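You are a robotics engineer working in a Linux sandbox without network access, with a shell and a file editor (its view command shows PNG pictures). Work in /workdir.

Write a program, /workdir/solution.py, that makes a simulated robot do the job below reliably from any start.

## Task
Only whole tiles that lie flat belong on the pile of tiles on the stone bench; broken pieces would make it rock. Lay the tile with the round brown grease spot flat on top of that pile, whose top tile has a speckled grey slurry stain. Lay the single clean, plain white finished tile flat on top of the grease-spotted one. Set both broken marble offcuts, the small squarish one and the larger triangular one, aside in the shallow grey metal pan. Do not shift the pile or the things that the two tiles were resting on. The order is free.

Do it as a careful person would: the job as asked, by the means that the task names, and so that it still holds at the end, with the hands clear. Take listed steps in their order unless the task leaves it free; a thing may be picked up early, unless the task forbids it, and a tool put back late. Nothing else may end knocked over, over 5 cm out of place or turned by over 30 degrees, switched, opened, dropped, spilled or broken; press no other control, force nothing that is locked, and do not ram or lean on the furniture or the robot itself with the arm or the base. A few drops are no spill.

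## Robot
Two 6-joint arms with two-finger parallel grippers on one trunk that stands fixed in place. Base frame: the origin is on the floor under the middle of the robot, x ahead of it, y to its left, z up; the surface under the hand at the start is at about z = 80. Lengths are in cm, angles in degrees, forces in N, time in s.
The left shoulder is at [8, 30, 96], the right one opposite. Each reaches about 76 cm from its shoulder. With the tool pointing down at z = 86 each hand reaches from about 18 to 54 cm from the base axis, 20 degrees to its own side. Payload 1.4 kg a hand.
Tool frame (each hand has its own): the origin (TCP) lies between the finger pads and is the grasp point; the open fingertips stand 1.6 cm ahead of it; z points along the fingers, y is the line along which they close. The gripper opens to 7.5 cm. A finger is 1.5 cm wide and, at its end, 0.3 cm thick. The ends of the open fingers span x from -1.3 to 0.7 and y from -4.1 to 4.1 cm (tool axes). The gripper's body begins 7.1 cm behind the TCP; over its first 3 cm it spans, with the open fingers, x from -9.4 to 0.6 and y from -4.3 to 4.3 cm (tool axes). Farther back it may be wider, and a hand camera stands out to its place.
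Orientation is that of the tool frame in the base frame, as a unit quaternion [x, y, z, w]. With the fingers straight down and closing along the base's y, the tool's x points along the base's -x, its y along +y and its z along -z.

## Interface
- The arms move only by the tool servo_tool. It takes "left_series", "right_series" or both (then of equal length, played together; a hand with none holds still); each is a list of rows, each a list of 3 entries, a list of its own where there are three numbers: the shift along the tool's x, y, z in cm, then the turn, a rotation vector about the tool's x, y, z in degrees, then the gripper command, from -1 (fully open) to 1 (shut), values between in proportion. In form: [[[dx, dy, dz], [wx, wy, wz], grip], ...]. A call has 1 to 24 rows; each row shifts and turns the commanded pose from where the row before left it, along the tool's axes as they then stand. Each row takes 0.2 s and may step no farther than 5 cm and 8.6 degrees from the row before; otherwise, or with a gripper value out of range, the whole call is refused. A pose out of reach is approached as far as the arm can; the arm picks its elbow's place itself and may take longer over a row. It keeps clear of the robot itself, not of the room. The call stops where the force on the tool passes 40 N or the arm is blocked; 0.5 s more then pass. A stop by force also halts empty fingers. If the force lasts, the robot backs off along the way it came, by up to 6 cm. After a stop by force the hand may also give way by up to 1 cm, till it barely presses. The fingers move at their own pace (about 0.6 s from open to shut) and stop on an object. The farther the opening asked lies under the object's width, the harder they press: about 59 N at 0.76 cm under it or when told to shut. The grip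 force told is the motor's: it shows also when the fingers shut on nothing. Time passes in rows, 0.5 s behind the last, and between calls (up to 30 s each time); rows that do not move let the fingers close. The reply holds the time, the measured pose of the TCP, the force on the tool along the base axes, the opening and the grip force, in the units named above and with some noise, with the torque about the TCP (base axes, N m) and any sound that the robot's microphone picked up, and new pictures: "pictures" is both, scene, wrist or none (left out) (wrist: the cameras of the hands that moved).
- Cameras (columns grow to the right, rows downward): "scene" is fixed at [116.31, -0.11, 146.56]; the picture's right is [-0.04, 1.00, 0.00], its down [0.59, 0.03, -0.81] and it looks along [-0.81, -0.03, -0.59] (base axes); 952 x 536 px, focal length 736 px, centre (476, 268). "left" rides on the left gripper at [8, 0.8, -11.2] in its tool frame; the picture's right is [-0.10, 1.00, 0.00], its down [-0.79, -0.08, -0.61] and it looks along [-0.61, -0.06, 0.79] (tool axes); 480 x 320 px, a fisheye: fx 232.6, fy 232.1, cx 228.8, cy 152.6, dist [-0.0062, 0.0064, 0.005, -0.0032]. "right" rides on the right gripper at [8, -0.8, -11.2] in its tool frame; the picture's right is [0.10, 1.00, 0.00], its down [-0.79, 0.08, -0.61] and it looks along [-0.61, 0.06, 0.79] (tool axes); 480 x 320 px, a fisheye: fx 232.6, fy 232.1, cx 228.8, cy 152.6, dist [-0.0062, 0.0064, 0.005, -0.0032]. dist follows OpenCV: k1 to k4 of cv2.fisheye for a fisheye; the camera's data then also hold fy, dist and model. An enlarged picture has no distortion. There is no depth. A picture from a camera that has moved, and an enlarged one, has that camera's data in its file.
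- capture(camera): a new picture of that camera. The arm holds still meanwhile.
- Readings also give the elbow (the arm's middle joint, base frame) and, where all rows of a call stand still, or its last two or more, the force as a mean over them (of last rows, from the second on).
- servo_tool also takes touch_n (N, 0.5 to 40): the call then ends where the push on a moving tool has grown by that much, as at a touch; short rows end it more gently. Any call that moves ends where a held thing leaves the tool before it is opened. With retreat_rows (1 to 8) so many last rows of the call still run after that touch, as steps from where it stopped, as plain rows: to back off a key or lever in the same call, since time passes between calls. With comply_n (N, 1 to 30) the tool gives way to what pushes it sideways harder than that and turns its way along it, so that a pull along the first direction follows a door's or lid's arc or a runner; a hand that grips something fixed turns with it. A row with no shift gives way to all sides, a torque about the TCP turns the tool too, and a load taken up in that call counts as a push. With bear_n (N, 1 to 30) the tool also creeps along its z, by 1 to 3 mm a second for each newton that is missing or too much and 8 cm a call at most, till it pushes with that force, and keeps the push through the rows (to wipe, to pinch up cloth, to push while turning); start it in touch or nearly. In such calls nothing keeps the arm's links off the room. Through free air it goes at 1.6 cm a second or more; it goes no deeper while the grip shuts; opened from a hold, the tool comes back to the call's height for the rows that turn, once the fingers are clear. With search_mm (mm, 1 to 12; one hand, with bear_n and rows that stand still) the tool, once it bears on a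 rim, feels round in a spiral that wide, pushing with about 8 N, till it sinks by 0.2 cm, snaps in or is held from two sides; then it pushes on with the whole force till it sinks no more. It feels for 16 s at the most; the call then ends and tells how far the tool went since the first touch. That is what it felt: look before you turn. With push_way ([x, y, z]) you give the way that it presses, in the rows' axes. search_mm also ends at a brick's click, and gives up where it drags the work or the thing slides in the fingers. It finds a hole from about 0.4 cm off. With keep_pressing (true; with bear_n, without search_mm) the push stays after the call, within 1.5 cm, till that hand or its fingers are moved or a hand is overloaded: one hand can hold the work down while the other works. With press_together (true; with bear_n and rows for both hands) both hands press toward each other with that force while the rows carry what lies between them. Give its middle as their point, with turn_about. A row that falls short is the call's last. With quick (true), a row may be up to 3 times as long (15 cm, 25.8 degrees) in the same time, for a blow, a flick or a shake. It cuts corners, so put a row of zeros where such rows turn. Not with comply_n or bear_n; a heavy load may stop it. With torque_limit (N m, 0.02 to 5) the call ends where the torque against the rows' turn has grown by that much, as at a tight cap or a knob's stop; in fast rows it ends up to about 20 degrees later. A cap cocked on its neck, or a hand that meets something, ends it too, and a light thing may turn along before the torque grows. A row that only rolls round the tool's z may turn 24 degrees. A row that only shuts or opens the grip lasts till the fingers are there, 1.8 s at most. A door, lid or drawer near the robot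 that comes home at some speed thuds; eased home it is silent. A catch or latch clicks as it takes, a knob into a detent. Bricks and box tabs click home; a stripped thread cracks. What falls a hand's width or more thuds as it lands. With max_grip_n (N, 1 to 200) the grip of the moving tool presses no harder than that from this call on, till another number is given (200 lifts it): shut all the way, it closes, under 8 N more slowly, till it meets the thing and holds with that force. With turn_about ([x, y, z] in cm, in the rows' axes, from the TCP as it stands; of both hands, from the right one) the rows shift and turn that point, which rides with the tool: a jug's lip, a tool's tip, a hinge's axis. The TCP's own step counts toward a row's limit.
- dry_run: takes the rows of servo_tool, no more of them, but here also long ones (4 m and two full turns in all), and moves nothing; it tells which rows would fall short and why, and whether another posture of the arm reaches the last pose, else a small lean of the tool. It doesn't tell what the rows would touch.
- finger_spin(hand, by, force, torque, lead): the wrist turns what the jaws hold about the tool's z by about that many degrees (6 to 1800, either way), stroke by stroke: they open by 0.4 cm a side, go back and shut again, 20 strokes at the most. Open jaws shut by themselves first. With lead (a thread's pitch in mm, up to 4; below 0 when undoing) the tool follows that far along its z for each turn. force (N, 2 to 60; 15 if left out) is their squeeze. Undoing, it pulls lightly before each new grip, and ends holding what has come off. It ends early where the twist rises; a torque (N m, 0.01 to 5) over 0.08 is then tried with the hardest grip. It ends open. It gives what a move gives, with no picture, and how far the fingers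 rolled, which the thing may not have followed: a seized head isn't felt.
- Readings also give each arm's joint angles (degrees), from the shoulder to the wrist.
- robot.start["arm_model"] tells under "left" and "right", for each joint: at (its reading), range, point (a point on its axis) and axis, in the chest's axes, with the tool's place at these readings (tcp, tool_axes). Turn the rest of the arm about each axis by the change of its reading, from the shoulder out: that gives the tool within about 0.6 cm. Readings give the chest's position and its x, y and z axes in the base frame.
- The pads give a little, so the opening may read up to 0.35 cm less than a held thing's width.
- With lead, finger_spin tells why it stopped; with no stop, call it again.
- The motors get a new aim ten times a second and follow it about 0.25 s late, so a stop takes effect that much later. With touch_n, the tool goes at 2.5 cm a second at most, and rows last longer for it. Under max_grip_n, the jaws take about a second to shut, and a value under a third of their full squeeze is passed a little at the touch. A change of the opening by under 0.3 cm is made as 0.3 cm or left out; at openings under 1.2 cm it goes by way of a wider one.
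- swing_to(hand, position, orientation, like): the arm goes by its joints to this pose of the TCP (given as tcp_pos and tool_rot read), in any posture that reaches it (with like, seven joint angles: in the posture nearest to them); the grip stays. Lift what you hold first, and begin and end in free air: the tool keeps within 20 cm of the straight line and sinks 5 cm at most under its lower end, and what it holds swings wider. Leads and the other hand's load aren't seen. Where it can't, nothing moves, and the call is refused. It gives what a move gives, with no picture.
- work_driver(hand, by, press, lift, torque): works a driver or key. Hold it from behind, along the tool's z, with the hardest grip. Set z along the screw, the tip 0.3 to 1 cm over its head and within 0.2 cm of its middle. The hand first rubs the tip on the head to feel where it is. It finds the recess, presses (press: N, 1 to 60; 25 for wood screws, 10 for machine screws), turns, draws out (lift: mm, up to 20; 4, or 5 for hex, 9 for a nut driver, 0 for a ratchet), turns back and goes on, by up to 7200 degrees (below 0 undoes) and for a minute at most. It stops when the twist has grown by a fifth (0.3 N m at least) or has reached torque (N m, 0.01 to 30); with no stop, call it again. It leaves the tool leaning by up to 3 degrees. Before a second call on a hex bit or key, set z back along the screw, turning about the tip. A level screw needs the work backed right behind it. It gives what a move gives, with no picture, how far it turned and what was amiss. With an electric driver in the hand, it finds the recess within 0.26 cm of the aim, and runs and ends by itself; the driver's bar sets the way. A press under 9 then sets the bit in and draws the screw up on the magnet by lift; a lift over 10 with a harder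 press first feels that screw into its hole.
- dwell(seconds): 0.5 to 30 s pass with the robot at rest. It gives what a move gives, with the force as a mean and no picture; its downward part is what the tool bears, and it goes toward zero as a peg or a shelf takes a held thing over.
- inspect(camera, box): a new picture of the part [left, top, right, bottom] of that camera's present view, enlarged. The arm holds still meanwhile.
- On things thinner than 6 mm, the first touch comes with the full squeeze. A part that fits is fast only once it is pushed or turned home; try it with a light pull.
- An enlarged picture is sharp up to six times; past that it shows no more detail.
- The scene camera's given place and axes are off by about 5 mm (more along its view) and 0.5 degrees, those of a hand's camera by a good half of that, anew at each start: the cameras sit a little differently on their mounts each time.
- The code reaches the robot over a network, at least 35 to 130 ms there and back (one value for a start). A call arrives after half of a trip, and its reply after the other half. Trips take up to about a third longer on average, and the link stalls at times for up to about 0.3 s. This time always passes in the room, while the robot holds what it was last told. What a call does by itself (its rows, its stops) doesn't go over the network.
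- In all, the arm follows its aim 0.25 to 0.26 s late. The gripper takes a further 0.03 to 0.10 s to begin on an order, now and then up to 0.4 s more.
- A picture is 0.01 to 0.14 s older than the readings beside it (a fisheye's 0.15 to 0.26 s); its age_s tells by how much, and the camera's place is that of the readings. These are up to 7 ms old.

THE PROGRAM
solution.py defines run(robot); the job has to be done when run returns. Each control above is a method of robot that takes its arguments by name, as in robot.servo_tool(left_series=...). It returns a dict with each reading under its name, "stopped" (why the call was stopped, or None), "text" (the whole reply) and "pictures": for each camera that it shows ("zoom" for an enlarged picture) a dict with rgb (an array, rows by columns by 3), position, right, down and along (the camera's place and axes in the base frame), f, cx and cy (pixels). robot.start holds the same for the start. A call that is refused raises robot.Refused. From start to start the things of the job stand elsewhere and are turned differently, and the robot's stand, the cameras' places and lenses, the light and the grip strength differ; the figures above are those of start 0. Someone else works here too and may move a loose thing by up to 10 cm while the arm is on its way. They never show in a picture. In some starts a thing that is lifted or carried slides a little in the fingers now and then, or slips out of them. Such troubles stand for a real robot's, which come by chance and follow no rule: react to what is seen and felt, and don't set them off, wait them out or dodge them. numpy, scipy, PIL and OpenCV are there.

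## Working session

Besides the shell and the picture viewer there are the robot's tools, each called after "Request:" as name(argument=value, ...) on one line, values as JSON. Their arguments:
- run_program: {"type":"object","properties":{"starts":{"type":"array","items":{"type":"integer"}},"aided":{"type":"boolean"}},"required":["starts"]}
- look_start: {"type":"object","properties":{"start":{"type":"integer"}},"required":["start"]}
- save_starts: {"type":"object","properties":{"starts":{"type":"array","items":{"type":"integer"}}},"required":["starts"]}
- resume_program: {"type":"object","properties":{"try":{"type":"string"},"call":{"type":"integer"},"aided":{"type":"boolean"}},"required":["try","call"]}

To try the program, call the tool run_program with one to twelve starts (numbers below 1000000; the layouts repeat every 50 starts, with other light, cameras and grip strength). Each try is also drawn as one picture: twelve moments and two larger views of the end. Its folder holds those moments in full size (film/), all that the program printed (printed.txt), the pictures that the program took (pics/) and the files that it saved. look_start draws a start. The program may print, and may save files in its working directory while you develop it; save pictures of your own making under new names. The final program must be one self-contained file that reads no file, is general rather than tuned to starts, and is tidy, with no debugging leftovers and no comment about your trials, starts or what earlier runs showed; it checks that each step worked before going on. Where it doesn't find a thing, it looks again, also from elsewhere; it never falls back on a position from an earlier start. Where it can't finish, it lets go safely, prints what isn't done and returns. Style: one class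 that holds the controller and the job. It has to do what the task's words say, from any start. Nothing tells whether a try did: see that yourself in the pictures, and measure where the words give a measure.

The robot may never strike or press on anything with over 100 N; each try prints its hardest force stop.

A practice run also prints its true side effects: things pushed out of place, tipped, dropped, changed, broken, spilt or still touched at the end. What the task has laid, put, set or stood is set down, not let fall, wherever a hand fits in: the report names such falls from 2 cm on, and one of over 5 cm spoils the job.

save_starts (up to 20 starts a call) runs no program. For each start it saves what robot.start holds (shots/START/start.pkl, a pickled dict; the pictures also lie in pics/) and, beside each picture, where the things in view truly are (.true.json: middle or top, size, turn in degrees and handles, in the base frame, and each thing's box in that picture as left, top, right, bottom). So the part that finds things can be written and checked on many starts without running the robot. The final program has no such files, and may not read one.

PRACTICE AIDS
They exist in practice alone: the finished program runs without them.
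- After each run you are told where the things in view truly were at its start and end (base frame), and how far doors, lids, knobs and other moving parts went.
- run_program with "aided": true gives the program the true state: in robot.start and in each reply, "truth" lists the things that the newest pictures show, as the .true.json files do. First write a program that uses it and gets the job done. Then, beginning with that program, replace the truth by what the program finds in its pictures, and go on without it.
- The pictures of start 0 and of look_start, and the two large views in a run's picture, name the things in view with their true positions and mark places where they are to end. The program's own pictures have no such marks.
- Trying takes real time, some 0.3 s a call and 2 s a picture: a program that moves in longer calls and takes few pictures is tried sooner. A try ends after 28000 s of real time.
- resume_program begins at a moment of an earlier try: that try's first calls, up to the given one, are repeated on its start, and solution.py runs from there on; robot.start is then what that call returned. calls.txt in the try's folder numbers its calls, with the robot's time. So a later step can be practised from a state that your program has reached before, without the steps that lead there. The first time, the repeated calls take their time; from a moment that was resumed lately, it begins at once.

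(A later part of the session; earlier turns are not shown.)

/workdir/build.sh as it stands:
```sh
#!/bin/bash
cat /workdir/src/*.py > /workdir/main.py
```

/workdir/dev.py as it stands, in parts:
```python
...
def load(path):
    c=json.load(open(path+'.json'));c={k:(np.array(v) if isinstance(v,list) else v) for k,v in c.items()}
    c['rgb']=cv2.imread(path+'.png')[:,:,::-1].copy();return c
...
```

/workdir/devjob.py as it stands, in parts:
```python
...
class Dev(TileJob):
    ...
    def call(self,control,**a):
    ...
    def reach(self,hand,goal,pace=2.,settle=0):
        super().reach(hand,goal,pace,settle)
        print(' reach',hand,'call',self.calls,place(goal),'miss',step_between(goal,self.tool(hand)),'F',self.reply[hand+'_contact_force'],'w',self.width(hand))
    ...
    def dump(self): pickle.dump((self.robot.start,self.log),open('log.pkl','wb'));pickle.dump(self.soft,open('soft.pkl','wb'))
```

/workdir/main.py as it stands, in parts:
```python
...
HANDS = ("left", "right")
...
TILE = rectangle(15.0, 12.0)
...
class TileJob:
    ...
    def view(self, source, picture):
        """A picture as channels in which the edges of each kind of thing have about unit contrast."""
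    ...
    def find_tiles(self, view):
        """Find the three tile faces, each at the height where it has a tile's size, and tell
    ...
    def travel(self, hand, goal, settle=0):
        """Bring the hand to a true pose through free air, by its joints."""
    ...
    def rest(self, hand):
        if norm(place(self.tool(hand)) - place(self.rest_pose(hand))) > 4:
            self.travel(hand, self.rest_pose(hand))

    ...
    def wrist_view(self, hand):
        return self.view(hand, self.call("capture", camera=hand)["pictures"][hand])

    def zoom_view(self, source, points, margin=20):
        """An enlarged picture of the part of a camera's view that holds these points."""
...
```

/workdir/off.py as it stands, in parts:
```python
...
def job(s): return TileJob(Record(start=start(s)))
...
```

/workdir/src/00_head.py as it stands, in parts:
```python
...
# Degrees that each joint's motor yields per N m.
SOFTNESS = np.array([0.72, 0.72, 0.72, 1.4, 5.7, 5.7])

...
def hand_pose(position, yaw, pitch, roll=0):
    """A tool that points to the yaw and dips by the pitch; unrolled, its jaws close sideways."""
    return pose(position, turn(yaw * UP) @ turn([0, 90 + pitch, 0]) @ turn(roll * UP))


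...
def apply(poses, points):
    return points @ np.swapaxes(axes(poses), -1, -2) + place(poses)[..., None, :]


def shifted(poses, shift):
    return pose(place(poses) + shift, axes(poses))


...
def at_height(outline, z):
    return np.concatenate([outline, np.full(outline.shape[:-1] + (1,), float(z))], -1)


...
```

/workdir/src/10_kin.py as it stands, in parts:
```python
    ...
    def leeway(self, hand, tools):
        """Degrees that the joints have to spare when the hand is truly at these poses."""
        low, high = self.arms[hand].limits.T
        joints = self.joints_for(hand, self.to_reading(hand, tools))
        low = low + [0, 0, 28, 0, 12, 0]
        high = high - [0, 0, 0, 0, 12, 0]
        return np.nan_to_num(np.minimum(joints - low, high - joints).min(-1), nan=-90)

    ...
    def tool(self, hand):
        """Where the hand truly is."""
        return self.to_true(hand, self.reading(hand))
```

```bash
cd /workdir; grep -v "^     \(rack\|wheel\|pan\|pile\)" runs/007_start3/printed.txt | sed -n '26,175p' | cut -c1-130 | grep -v "^ obs"; cat > t14.py <<'EOF'
from off import *
D=[r for s in(0,3) for r in pickle.load(open(f'runs/007_start{s}/soft.pkl','rb'))]
d=np.array([r[3]-r[2] for r in D]);t=np.array([r[4] for r in D]);z=np.array([r[5][2] for r in D])
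free=(np.abs(t).sum(1)>0)&(z>92.8);un=np.abs(t).sum(1)==0
print('unloaded mean',np.nanmean(d[un],0),'sd',np.nanstd(d[un],0))
for r,dd,tt in zip(np.array([r[0] for r in D])[free],d[free],t[free]): print(r,dd,tt)
EOF
timeout 100 python t14.py
```

```text
 reach right call 22 [ 42.7  -10.6   88.71] miss [-0.05 -0.   -0.04 -0.44  0.15 -0.07] F [-2.3, -1.6, 3.5] w 5.51
     grease-s 0.66 [ 0. -0. -0.]/-0.0
 reach right call 27 [ 47.2 -10.6  88.7] miss [ 0.05  0.02  0.05 -0.11 -0.06  0.07] F [-0.3, 1.4, 1.5] w 5.51
     grease-s 0.76 [ 0. -0. -0.]/-0.0
 grip right call 34 0.0 -> 0.97 54.6 moved [-0.12 -0.12 -0.32  0.18 -0.06  0.16] F [-0.8, -0.4, 0.7]
right [-6.4  4.6 -0.5] 5.0 0.0 3.4000000000000012
 bear right call 35 1.0 moved [ 0.06 -0.01  0.   -0.66  0.45 -0.2 ] F [-1.2, -1.0, -4.3] 54.4
 reach right call 38 [ 47.1  -10.76  95.98] miss [-0.01 -0.    0.08  0.09  0.18  0.04] F [-1.8, -0.8, -2.3] w 0.97
     grease-s 1.00 [-0.01  0.07  0.03]/0.4 tilt 4.8/4
     grease-s 0.59 [0.05 0.09 0.04]/0.4 tilt 4.7/4
 reach right call 43 [44.2   9.6  95.98] miss [-0.01  0.05  0.1  -0.47  0.02 -0.3 ] F [-2.7, -6.6, -0.8] w 0.97
     grease-s 1.00 [0.08 0.19 0.21]/0.4
     grease-s 0.73 [0.06 0.04 0.24]/0.2
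 reach right call 49 [44.1   9.56 92.76] miss [ 0.02  0.09 -0.03  0.31 -0.2   0.05] F [1.0, 1.3, -4.4] w 0.97
     grease-s 1.00 [0.01 0.07 0.12]/0.3
     grease-s 0.69 [0.01 0.07 0.13]/0.3
 reach right call 54 [44.14  9.47 91.26] miss [-0.05 -0.03  0.1   0.3  -0.39 -0.04] F [-2.4, -4.6, -0.8] w 0.97
     grease-s 1.00 [0.   0.12 0.07]/0.0 tilt 0.5/1
     grease-s 0.73 [0.   0.11 0.07]/-0.0 tilt 0.5/1
 bear right call 57 0.0 moved [-0.04  0.02 -0.01  0.28 -0.35  0.01] F [-0.1, -0.6, 2.5] 54.1
 grip right call 58 1.6 -> 1.58 0.1 moved [-0.02 -0.01  0.07  0.58 -0.45  0.11] F [0.6, -0.5, 1.5]
 reach right call 59 [44.06  9.47 91.35] miss [-0.04 -0.07 -0.27  0.45 -0.07 -0.15] F [-0.9, -3.2, 1.7] w 1.6
 grip right call 60 2.4 -> 2.39 0.0 moved [ 0.01  0.03 -0.17 -0.29  0.28 -0.05] F [0.9, -0.7, 0.0]
 reach right call 61 [44.06  9.47 91.35] miss [ 0.02 -0.09 -0.39 -0.07  0.21 -0.21] F [2.2, 3.0, -2.3] w 2.39
 grip right call 62 3.4 -> 3.4 0.0 moved [ 0.   -0.   -0.02 -0.    0.   -0.  ] F [-1.4, 0.9, -0.3]
 reach right call 63 [44.06  9.47 91.35] miss [ 0.08 -0.06 -0.25 -0.29 -0.01  0.02] F [3.4, 5.8, -3.0] w 3.4
 grip right call 64 5.0 -> 5.0 0.0 moved [-0.12  0.08 -0.09 -0.29  0.16  0.17] F [1.6, 0.5, -1.2]
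 reach right call 65 [44.06  9.47 91.35] miss [ 0.03 -0.01 -0.22 -0.3   0.1   0.13] F [2.0, 3.3, -2.2] w 5.0
 reach right call 67 [44.06  9.47 91.35] miss [-0.05 -0.07  0.06  0.05  0.1  -0.21] F [-1.1, -3.2, -1.2] w 5.0
 reach right call 69 [39.56  9.47 91.35] miss [ 0.04 -0.05  0.    0.01  0.18  0.16] F [1.5, 4.8, -3.3] w 5.0
 reach right call 71 [39.56  9.47 99.35] miss [-0.09  0.02 -0.11 -0.55  0.29 -0.05] F [1.3, -1.3, -1.7] w 5.0
     grease-s 1.00 [-0.    0.07 -0.03]/0.1
 reach right call 74 [39.46  4.95 96.66] miss [ 0.11 -0.07  0.15  0.31  0.12 -0.36] F [-2.7, -3.6, 0.0] w 7.51
     grease-s 0.74 [-0.01  0.03 -0.08]/0.1
     finished 0.84 [-0.01  0.01  0.  ]/-0.0
 reach right call 77 [39.46  4.95 91.66] miss [ 0.05  0.03  0.06 -0.16  0.08 -0.01] F [0.3, 1.3, 3.3] w 7.51
     grease-s 1.00 [-0.01  0.01 -0.1 ]/0.1
     finished 0.72 [-0.01  0.01  0.01]/-0.0
 reach right call 81 [44.57  5.   91.67] miss [ 0.06  0.03 -0.24 -0.03  0.25  0.2 ] F [5.2, 6.1, 1.7] w 7.51
 reach right call 83 [39.46  4.95 91.66] miss [ 0.99 -0.15 -0.39 -0.12 -1.06 -0.53] F [3.6, 5.9, 0.7] w 7.51
 reach right call 84 [39.46  4.95 96.66] miss [-0.   -0.22 -0.51 -0.41 -0.15 -0.63] F [-1.6, -3.7, -3.8] w 7.51
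     grease-s 1.00 [-0.01 -0.08 -0.11]/0.3
 reach right call 87 [ 40.76  22.37 101.  ] miss [-0.11 -0.01 -0.2   0.21 -0.16 -0.16] F [-2.5, -5.5, 1.5] w 3.17
     finished 1.00 [-0.01  0.01  0.  ]/-0.0
 reach right call 92 [40.76 22.37 93.  ] miss [ 0.03  0.06 -0.02  0.05  0.06  0.27] F [-1.8, -1.9, 1.3] w 3.17
     finished 0.83 [-0.01  0.01  0.  ]/-0.0
 reach right call 97 [44.99 23.91 93.  ] miss [ 0.03  0.05  0.03 -0.24 -0.25 -0.08] F [-2.6, -5.2, 2.8] w 3.17
     finished 0.80 [-0.01  0.01  0.  ]/-0.0
 grip right call 104 0.0 -> 0.97 49.3 moved [ 0.01  0.08  0.04  0.47 -0.03  0.33] F [-0.9, 1.7, 0.4]
right [-6.4 -3.6 -0.5] 0.0 0.0 3.5087202792528567
 bear right call 105 1.0 moved [ 0.08  0.09 -0.02 -1.07  0.49 -0.23] F [-4.2, -8.3, -2.3] 48.6
 reach right call 108 [45.06 24.04 97.42] miss [-0.06 -0.01 -0.05 -0.12  0.14 -0.1 ] F [2.9, 6.3, -6.8] w 0.97
     finished 1.00 [0.01 0.09 0.07]/0.1
     finished 0.98 [0.03 0.13 0.16]/-0.0 tilt 0.8/0
 reach right call 113 [43.8   1.47 97.42] miss [-0.06 -0.09  0.19  0.32 -0.05  0.14] F [-0.3, 1.2, -5.9] w 0.97
     finished 1.00 [0.05 0.17 0.21]/0.3 tilt 0.9/1
     grease-s 0.84 [-0.02 -0.22 -0.26]/0.2
     finished 0.93 [0.01 0.12 0.07]/0.3 tilt 1.0/1
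 reach right call 118 [43.9   1.27 93.57] miss [ 0.02  0.05  0.07 -0.19  0.1   0.02] F [-1.8, -2.2, -2.2] w 0.97
     finished 1.00 [0.04 0.04 0.04]/0.3 tilt 0.2/1
     grease-s 0.54 [-0.02 -0.21 -0.25]/0.3
     finished 1.00 [0.06 0.05 0.07]/0.3 tilt 0.2/1
 reach right call 124 [43.86  1.33 92.08] miss [ 0.18  0.15  0.4  -0.02  0.64 -0.25] F [-1.3, -2.2, -1.5] w 0.97
     finished 1.00 [0.02 0.06 0.09]/-0.0 tilt 0.6/1
     grease-s 0.51 [-0.02 -0.21 -0.25]/0.3
     finished 0.90 [0.03 0.05 0.07]/-0.0 tilt 0.7/1
 bear right call 127 0.0 moved [-0.06  0.09  0.04  1.   -0.88  0.25] F [0.9, 1.3, -3.0] 49.4
 grip right call 128 1.6 -> 1.6 1.0 moved [ 0.06  0.    0.32  0.9  -0.41 -0.01] F [0.0, -0.5, -1.2]
 reach right call 129 [44.09  1.46 92.48] miss [-0.01  0.03  0.27  1.53 -0.96 -0.05] F [-0.2, -0.2, -3.3] w 1.58
 grip right call 130 2.4 -> 2.39 0.1 moved [ 0.08 -0.02  0.29  0.27 -0.18 -0.01] F [0.9, 2.4, -2.7]
 reach right call 131 [44.09  1.46 92.48] miss [ 0.07  0.05  0.37  0.84 -0.68  0.01] F [1.7, 2.9, -5.0] w 2.39
 grip right call 132 3.4 -> 3.38 0.0 moved [-0.03  0.04 -0.04 -0.13  0.09  0.  ] F [0.2, 1.7, -2.6]
 reach right call 133 [44.09  1.46 92.48] miss [ 0.05  0.06  0.26  0.57 -0.5   0.01] F [0.2, 1.3, -2.2] w 3.38
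 grip right call 134 5.0 -> 4.99 0.1 moved [-0.01 -0.02 -0.08 -0.2   0.14 -0.04] F [0.6, 1.3, -2.4]
 reach right call 135 [44.09  1.46 92.48] miss [ 0.07  0.04  0.02 -0.21  0.23 -0.01] F [1.7, 2.0, -2.9] w 4.99
 reach right call 136 [44.09  1.46 92.48] miss [-0.02  0.01 -0.09 -0.34  0.32 -0.01] F [1.9, 1.9, -3.3] w 4.99
 reach right call 138 [39.87 -0.09 92.48] miss [-0.07 -0.06 -0.1  -0.07 -0.08 -0.17] F [0.7, -0.4, -1.9] w 4.99
 reach right call 140 [ 39.87  -0.09 100.48] miss [0.04 0.03 0.08 0.1  0.31 0.07] F [0.5, 0.1, -2.0] w 4.99
     finished 1.00 [-0.03 -0.12 -0.09]/0.1
 reach right call 143 [39.34  4.85 97.51] miss [-0.08  0.    0.06 -0.09  0.11  0.03] F [-6.1, -8.2, -2.7] w 7.49
     finished 0.79 [-0.02 -0.12 -0.07]/0.1
 reach right call 147 [39.34  4.85 92.51] miss [-0.03 -0.08 -0.26 -0.18  0.35 -0.05] F [-2.4, -3.0, -0.6] w 7.49
     grease-s 0.00 [ 0.09 -0.11 -0.16]/0.3
     finished 0.91 [-0.02 -0.11 -0.07]/0.1
 reach right call 151 [44.25  4.95 92.43] miss [0.19 0.05 0.04 0.19 0.05 0.05] F [-3.8, -3.0, -0.4] w 7.49
 reach right call 153 [39.34  4.85 92.51] miss [ 0.9  -0.04 -0.75 -0.34 -0.68 -0.82] F [-3.0, -5.9, -2.0] w 7.49
 reach right call 154 [39.34  4.85 97.51] miss [-0.02 -0.15 -0.36 -0.37 -0.35 -0.34] F [-3.0, -4.6, -3.1] w 7.49
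     finished 0.94 [ 0.01 -0.15 -0.26]/0.5

































unloaded mean [-0.03 -0.7  -0.76  2.2  -0.18  0.32] sd [0.24 2.31 2.61 3.98 0.47 0.56]
36 [ 0.18  2.23  1.34  4.51 -0.31  2.02] [ 0.    2.29  1.59  0.93 -0.08  0.44]
37 [ 0.14  2.68  1.37  5.87 -0.52  2.37] [ 0.    2.28  1.6   0.93 -0.04  0.44]
38 [ 0.15  2.62  1.42  5.97 -0.78  2.89] [ 0.    2.28  1.61  0.93 -0.    0.44]
41 [-0.17  0.84  1.5   2.9   0.41  2.96] [0.   2.51 1.52 0.5  0.2  0.44]
42 [-0.23  1.06  0.83  2.54  0.43  2.31] [0.   2.52 1.49 0.5  0.06 0.44]
43 [-0.19  1.42  0.85  2.49  0.5   2.28] [0.   2.52 1.5  0.51 0.04 0.44]
46 [-0.21  0.79  1.62  3.14 -0.03  2.3 ] [0.   2.54 1.48 0.52 0.   0.45]
47 [-0.24  0.77  1.71  3.22 -0.17  2.32] [0.   2.55 1.47 0.52 0.01 0.45]
101 [ 0.05  1.21  1.3   2.17  0.42 -1.3 ] [ 0.    3.47  2.29  1.2   0.02 -0.38]
102 [-0.06  3.64  0.69  5.32  0.26 -1.38] [ 0.    3.48  2.33  1.22 -0.04 -0.39]
103 [-0.01  4.18  0.52  7.26  0.12 -2.45] [ 0.    3.47  2.34  1.22 -0.   -0.38]
104 [-0.04  3.52  1.29  7.82 -0.1  -2.31] [ 0.    3.46  2.34  1.22  0.02 -0.38]
107 [-0.13  3.19  0.87  8.88 -0.2  -2.21] [ 0.    2.73  2.01  1.39  0.   -0.39]
108 [-0.2   2.7   1.3   7.89 -0.19 -1.92] [ 0.    2.7   2.07  1.39  0.04 -0.39]
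109 [-0.04  2.11  2.14  7.12  0.01 -1.66] [ 0.    2.7   2.07  1.38  0.03 -0.39]
112 [ 0.04  1.44  1.87  8.31 -0.18 -2.04] [ 0.    2.75  1.99  1.38  0.02 -0.38]
113 [ 0.11  0.96  1.13  8.72 -0.32 -2.31] [ 0.    2.75  1.99  1.38  0.03 -0.38]
114 [ 0.18  1.55  0.98  8.31 -0.08 -2.34] [ 0.    2.73  1.95  1.38  0.02 -0.38]
115 [ 0.24  2.13  1.08  8.13  0.14 -2.35] [ 0.    2.73  1.95  1.38  0.02 -0.38]
118 [ 0.37  0.72  1.8   9.33  0.2  -2.4 ] [ 0.    2.73  1.92  1.38  0.02 -0.38]
36 [-0.04  2.34  0.85  4.13 -1.    2.25] [ 0.    2.08  1.5   0.89 -0.18  0.42]
37 [-0.04  2.04  0.76  5.54 -1.16  2.39] [ 0.    2.08  1.53  0.89 -0.13  0.42]
38 [-0.05  1.63  0.77  6.15 -1.14  2.65] [ 0.    2.08  1.53  0.89 -0.12  0.43]
41 [-0.24  0.85  1.48  2.36  0.19  2.92] [0.   2.37 1.41 0.47 0.12 0.42]
42 [-0.29  0.77  1.2   2.2   0.2   2.35] [ 0.    2.38  1.4   0.47 -0.    0.43]
43 [-0.23  0.86  0.79  2.65  0.49  1.97] [ 0.    2.39  1.41  0.48 -0.01  0.43]
47 [-0.15  1.09  0.46  3.35  0.36  2.4 ] [0.   2.39 1.35 0.49 0.01 0.43]
48 [-0.07  1.22  0.3   2.78  0.22  2.48] [0.   2.38 1.34 0.48 0.   0.43]
105 [0.09 1.44 1.17 2.43 0.35 0.88] [0.   3.32 2.13 1.04 0.01 0.16]
106 [-0.01  3.67  1.01  6.01 -0.05  1.02] [ 0.    3.32  2.16  1.05 -0.07  0.16]
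107 [-0.    3.84  0.56  6.69 -0.25  1.03] [0.   3.32 2.18 1.05 0.02 0.16]
108 [ 0.06  3.78  0.62  6.93 -0.04  1.16] [0.   3.31 2.16 1.04 0.02 0.16]
111 [0.25 2.64 0.14 8.19 0.63 0.71] [ 0.    2.52  1.82  1.22 -0.    0.16]
112 [0.25 2.35 0.22 7.38 0.53 1.35] [0.   2.51 1.88 1.23 0.03 0.16]
113 [0.2  1.9  0.58 7.29 0.25 1.53] [0.   2.51 1.88 1.23 0.02 0.16]
116 [0.22 1.1  1.86 7.59 0.2  1.23] [ 0.    2.52  1.74  1.24 -0.    0.15]
117 [0.22 0.91 1.77 7.94 0.24 1.  ] [0.   2.53 1.74 1.24 0.01 0.15]
118 [0.23 0.64 1.71 8.45 0.24 0.97] [0.   2.53 1.74 1.24 0.01 0.15]
121 [ 0.06 -1.85  2.16 10.66  0.17  0.84] [0.   2.53 1.72 1.23 0.01 0.15]
122 [-0.05 -3.85  2.25 12.79  0.05  1.2 ] [0.   2.54 1.72 1.23 0.01 0.15]
```

```bash
cd /workdir; sed -i 's/SOFTNESS = np.array(\[0.72, 0.72, 0.72, 1.4, 5.7, 5.7\])/SOFTNESS = np.array([0.72, 0.72, 0.72, 5.7, 5.7, 5.7])/' src/00_head.py; cat > grid.py <<'EOF'
import cv2,sys,numpy as np
def grid(files,out,cols=2,w=760):
    ims=[cv2.imread(f) if isinstance(f,str) else f for f in files];h=max(int(i.shape[0]*w/i.shape[1]) for i in ims);o=[]
    for i in ims:
        k=cv2.resize(i,(w,int(i.shape[0]*w/i.shape[1])),interpolation=cv2.INTER_AREA if i.shape[1]>w else cv2.INTER_CUBIC);o.append(np.pad(k,((0,h-len(k)),(0,0),(0,0))))
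    while len(o)%cols: o.append(0*o[0])
    cv2.imwrite(out,np.vstack([np.hstack(o[i:i+cols]) for i in range(0,len(o),cols)]))
if __name__=='__main__': grid(sys.argv[3:],'/workdir/v/a.png',int(sys.argv[1]),int(sys.argv[2]))
EOF
cd runs/007_start3; python ../../grid.py 3 560 o002_left.jpg o003_left.jpg o004_right.jpg o005_right.jpg o006_right.jpg o007_right.jpg o008_right.jpg o012_right.jpg o013_scene.jpg; cd ../..; timeout 60 python -c "
import pickle,numpy as np
np.set_printoptions(precision=1,suppress=True)
for r in pickle.load(open('runs/007_start3/soft.pkl','rb')):
    if abs(r[4]).sum()==0 and r[0]%3==0: print(r[0],r[1],r[3]-r[2],r[2][3].round())
" | head -40
```

```text
3 left [-0.3  0.6  0.1  0.1  0.1  0.4] 69.0
6 left [ 0.1 -0.9  0.6  0.3 -0.6 -0.2] 60.0
9 left [-0.1  0.2  0.2 -0.5  0.  -0.2] 72.0
18 right [-0.2 -0.3  0.1  0.  -0.6  0.2] -53.0
21 right [ 0.1 -0.5  0.4  0.3  0.   0.3] -74.0
24 right [ 0.  -0.4  0.2  0.5  0.1  0.3] -81.0
27 right [ 0.  -0.5 -0.4  0.8 -0.1  0.2] -82.0
30 right [ 0.  -0.4 -0.2  0.3 -0.1  0.2] -82.0
33 right [-0.   0.1  0.1  0.8 -0.3  0.5] -82.0
57 right [ 0.  -1.  -0.   1.2 -0.2 -0.3] -64.0
60 right [ 0.1 -0.3 -0.1  0.  -0.  -0. ] -61.0
63 right [-0.1  0.6 -0.2 -0.3  0.   0. ] -62.0
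66 right [-0.1  0.5  0.1  0.3 -0.3  0. ] -61.0
69 right [-0.2  0.5  0.  -0.  -0.5  0.1] -50.0
81 right [ 0.5  0.1 -0.5  1.9 -1.2 -0. ] 41.0
84 right [-0.3  1.   0.3 -0.2 -0.1 -0.3] 51.0
87 right [ 0.2 -0.3 -1.   0.6  0.3  0.4] -29.0
90 right [ 0.2 -0.4 -0.4  1.   0.4  0.1] -40.0
96 right [ 0.1 -0.6  0.   0.2  0.3  0.3] -42.0
99 right [ 0.1 -0.3 -0.4  0.1  0.   0.1] -42.0
102 right [ 0.1 -0.3 -0.4 -0.2  0.   0. ] -42.0
129 right [ 0.1 -7.6  1.  11.   0.4  1.7] -93.0
132 right [-0.  -8.   0.7 10.4  0.3  1.7] -91.0
135 right [-0.1 -8.2  0.4 10.7  0.3  1.6] -90.0
138 right [-0.1 -9.2  0.1 11.9  0.1  1.4] -89.0
147 right [ -0.3   0.9 -10.1  11.5  -1.    0.3] 31.0
150 right [ 0.3  0.8 -9.7 12.4 -1.8  0.7] 32.0
153 right [-0.6  1.6 -9.8 11.2 -1.6  0.3] 30.0
```

View /workdir/v/a.png

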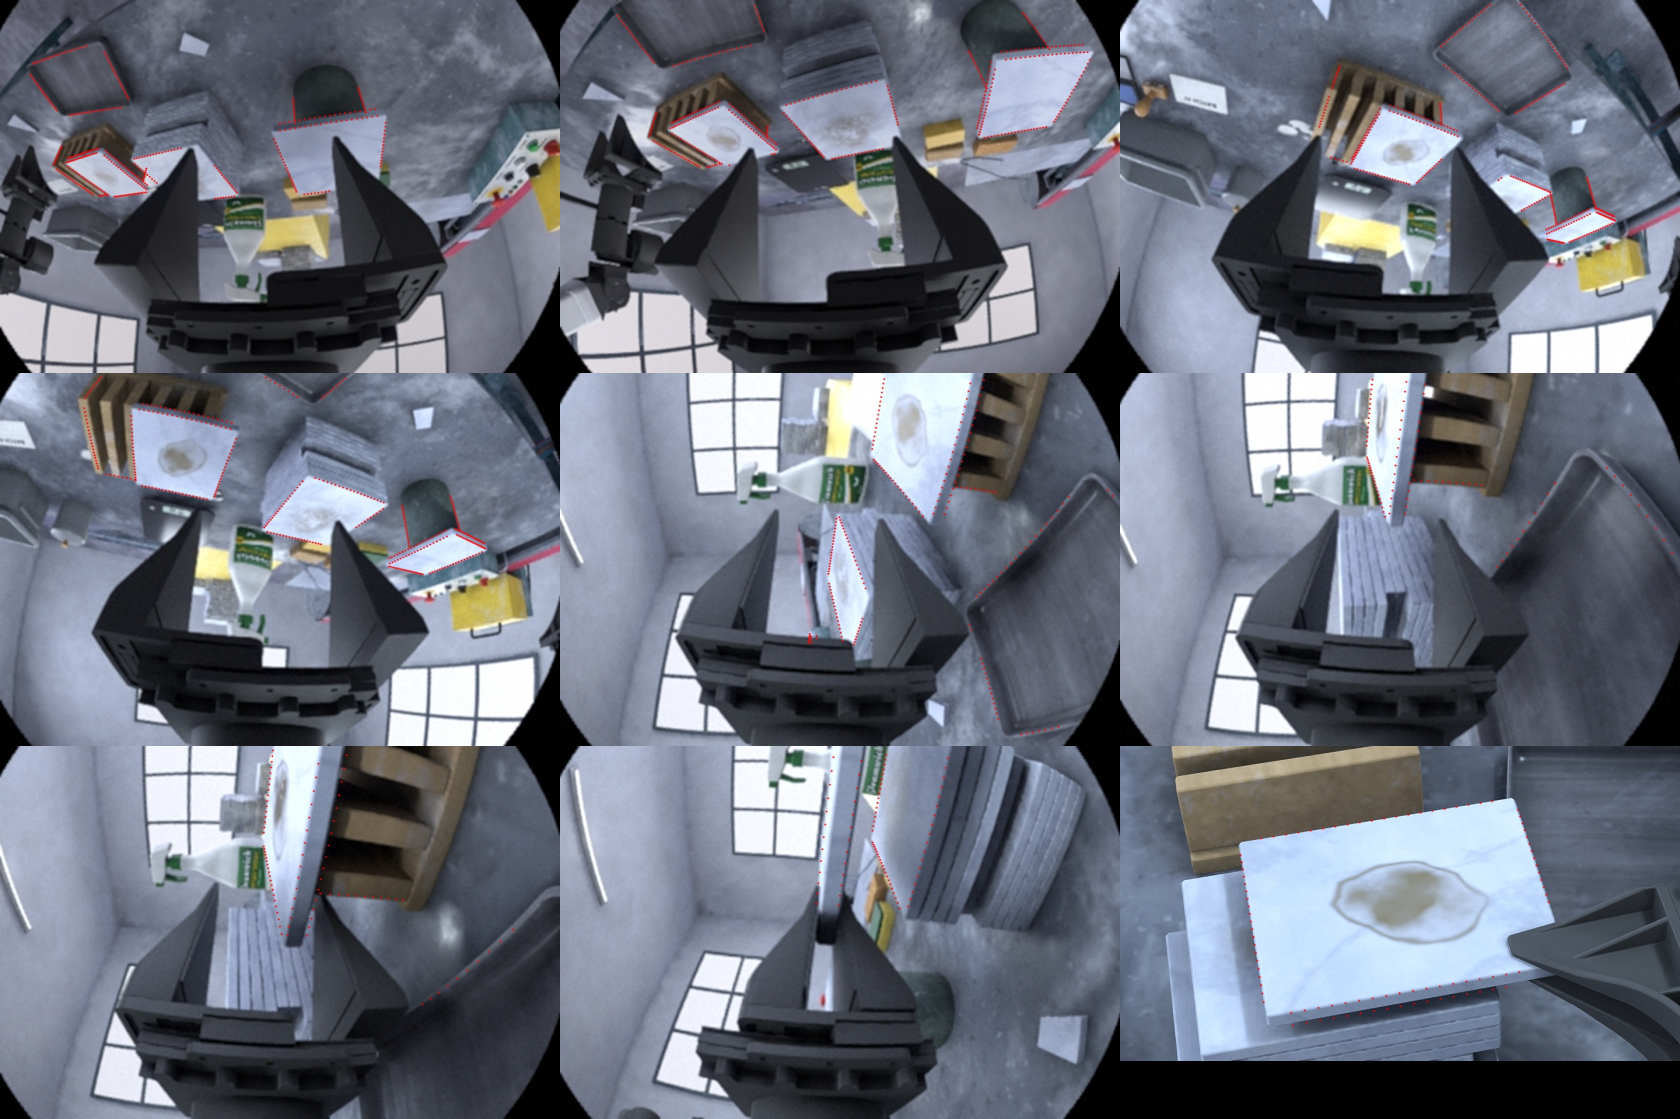

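```bash
cd /workdir; cat > solution.py <<'EOF'
import sys;sys.path.insert(0,'/workdir')
from devjob import *
def run(robot):
    sys.stdout=open('dev.txt','w')
    j=Dev(robot);j.draw=False
    try:
        for h in HANDS: j.reach(h,shifted(j.tool(h),[-2,0,11]),3)
        for h in HANDS: j.rest(h)
        v=j.view('scene',j.call('capture',camera='scene')['pictures']['scene'])
        if j.find_tiles(v):
            for t in list(j.things.values()): j.zoom_view('scene',apply(t.pose,at_height(1.25*TILE,0)))
        j.things={}
        for h,s in(('left',1),('right',-1)):
            for p,yaw,pitch in(([34,30*s,101],0,85),([36,9*s,103],-25*s,82),([44,20*s,108],-10*s,62)):
                j.travel(h,hand_pose(p,yaw,pitch));j.wrist_view(h)
            j.rest(h)
    except Exception: traceback.print_exc(file=sys.stdout)
    j.dump();sys.stdout.close();sys.stdout=sys.__stdout__
EOF
./build.sh; timeout 100 python -c "
from off import *
j=job(0)
for h,s in(('left',1),('right',-1)):
    for p,yaw,pitch in(([34,30*s,101],0,85),([36,9*s,103],-25*s,82),([44,20*s,108],-10*s,62)): print(j.leeway(h,hand_pose(p,yaw,pitch)))
    print(j.leeway(h,shifted(j.tool(h),[-2,0,11])))
"
```

```text
9.754920097174818
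2.0403064076337785
17.37497539444206
9.133579342111972
9.746189983209405
2.0325268512623182
17.372691244422327
6.0341955962447
```

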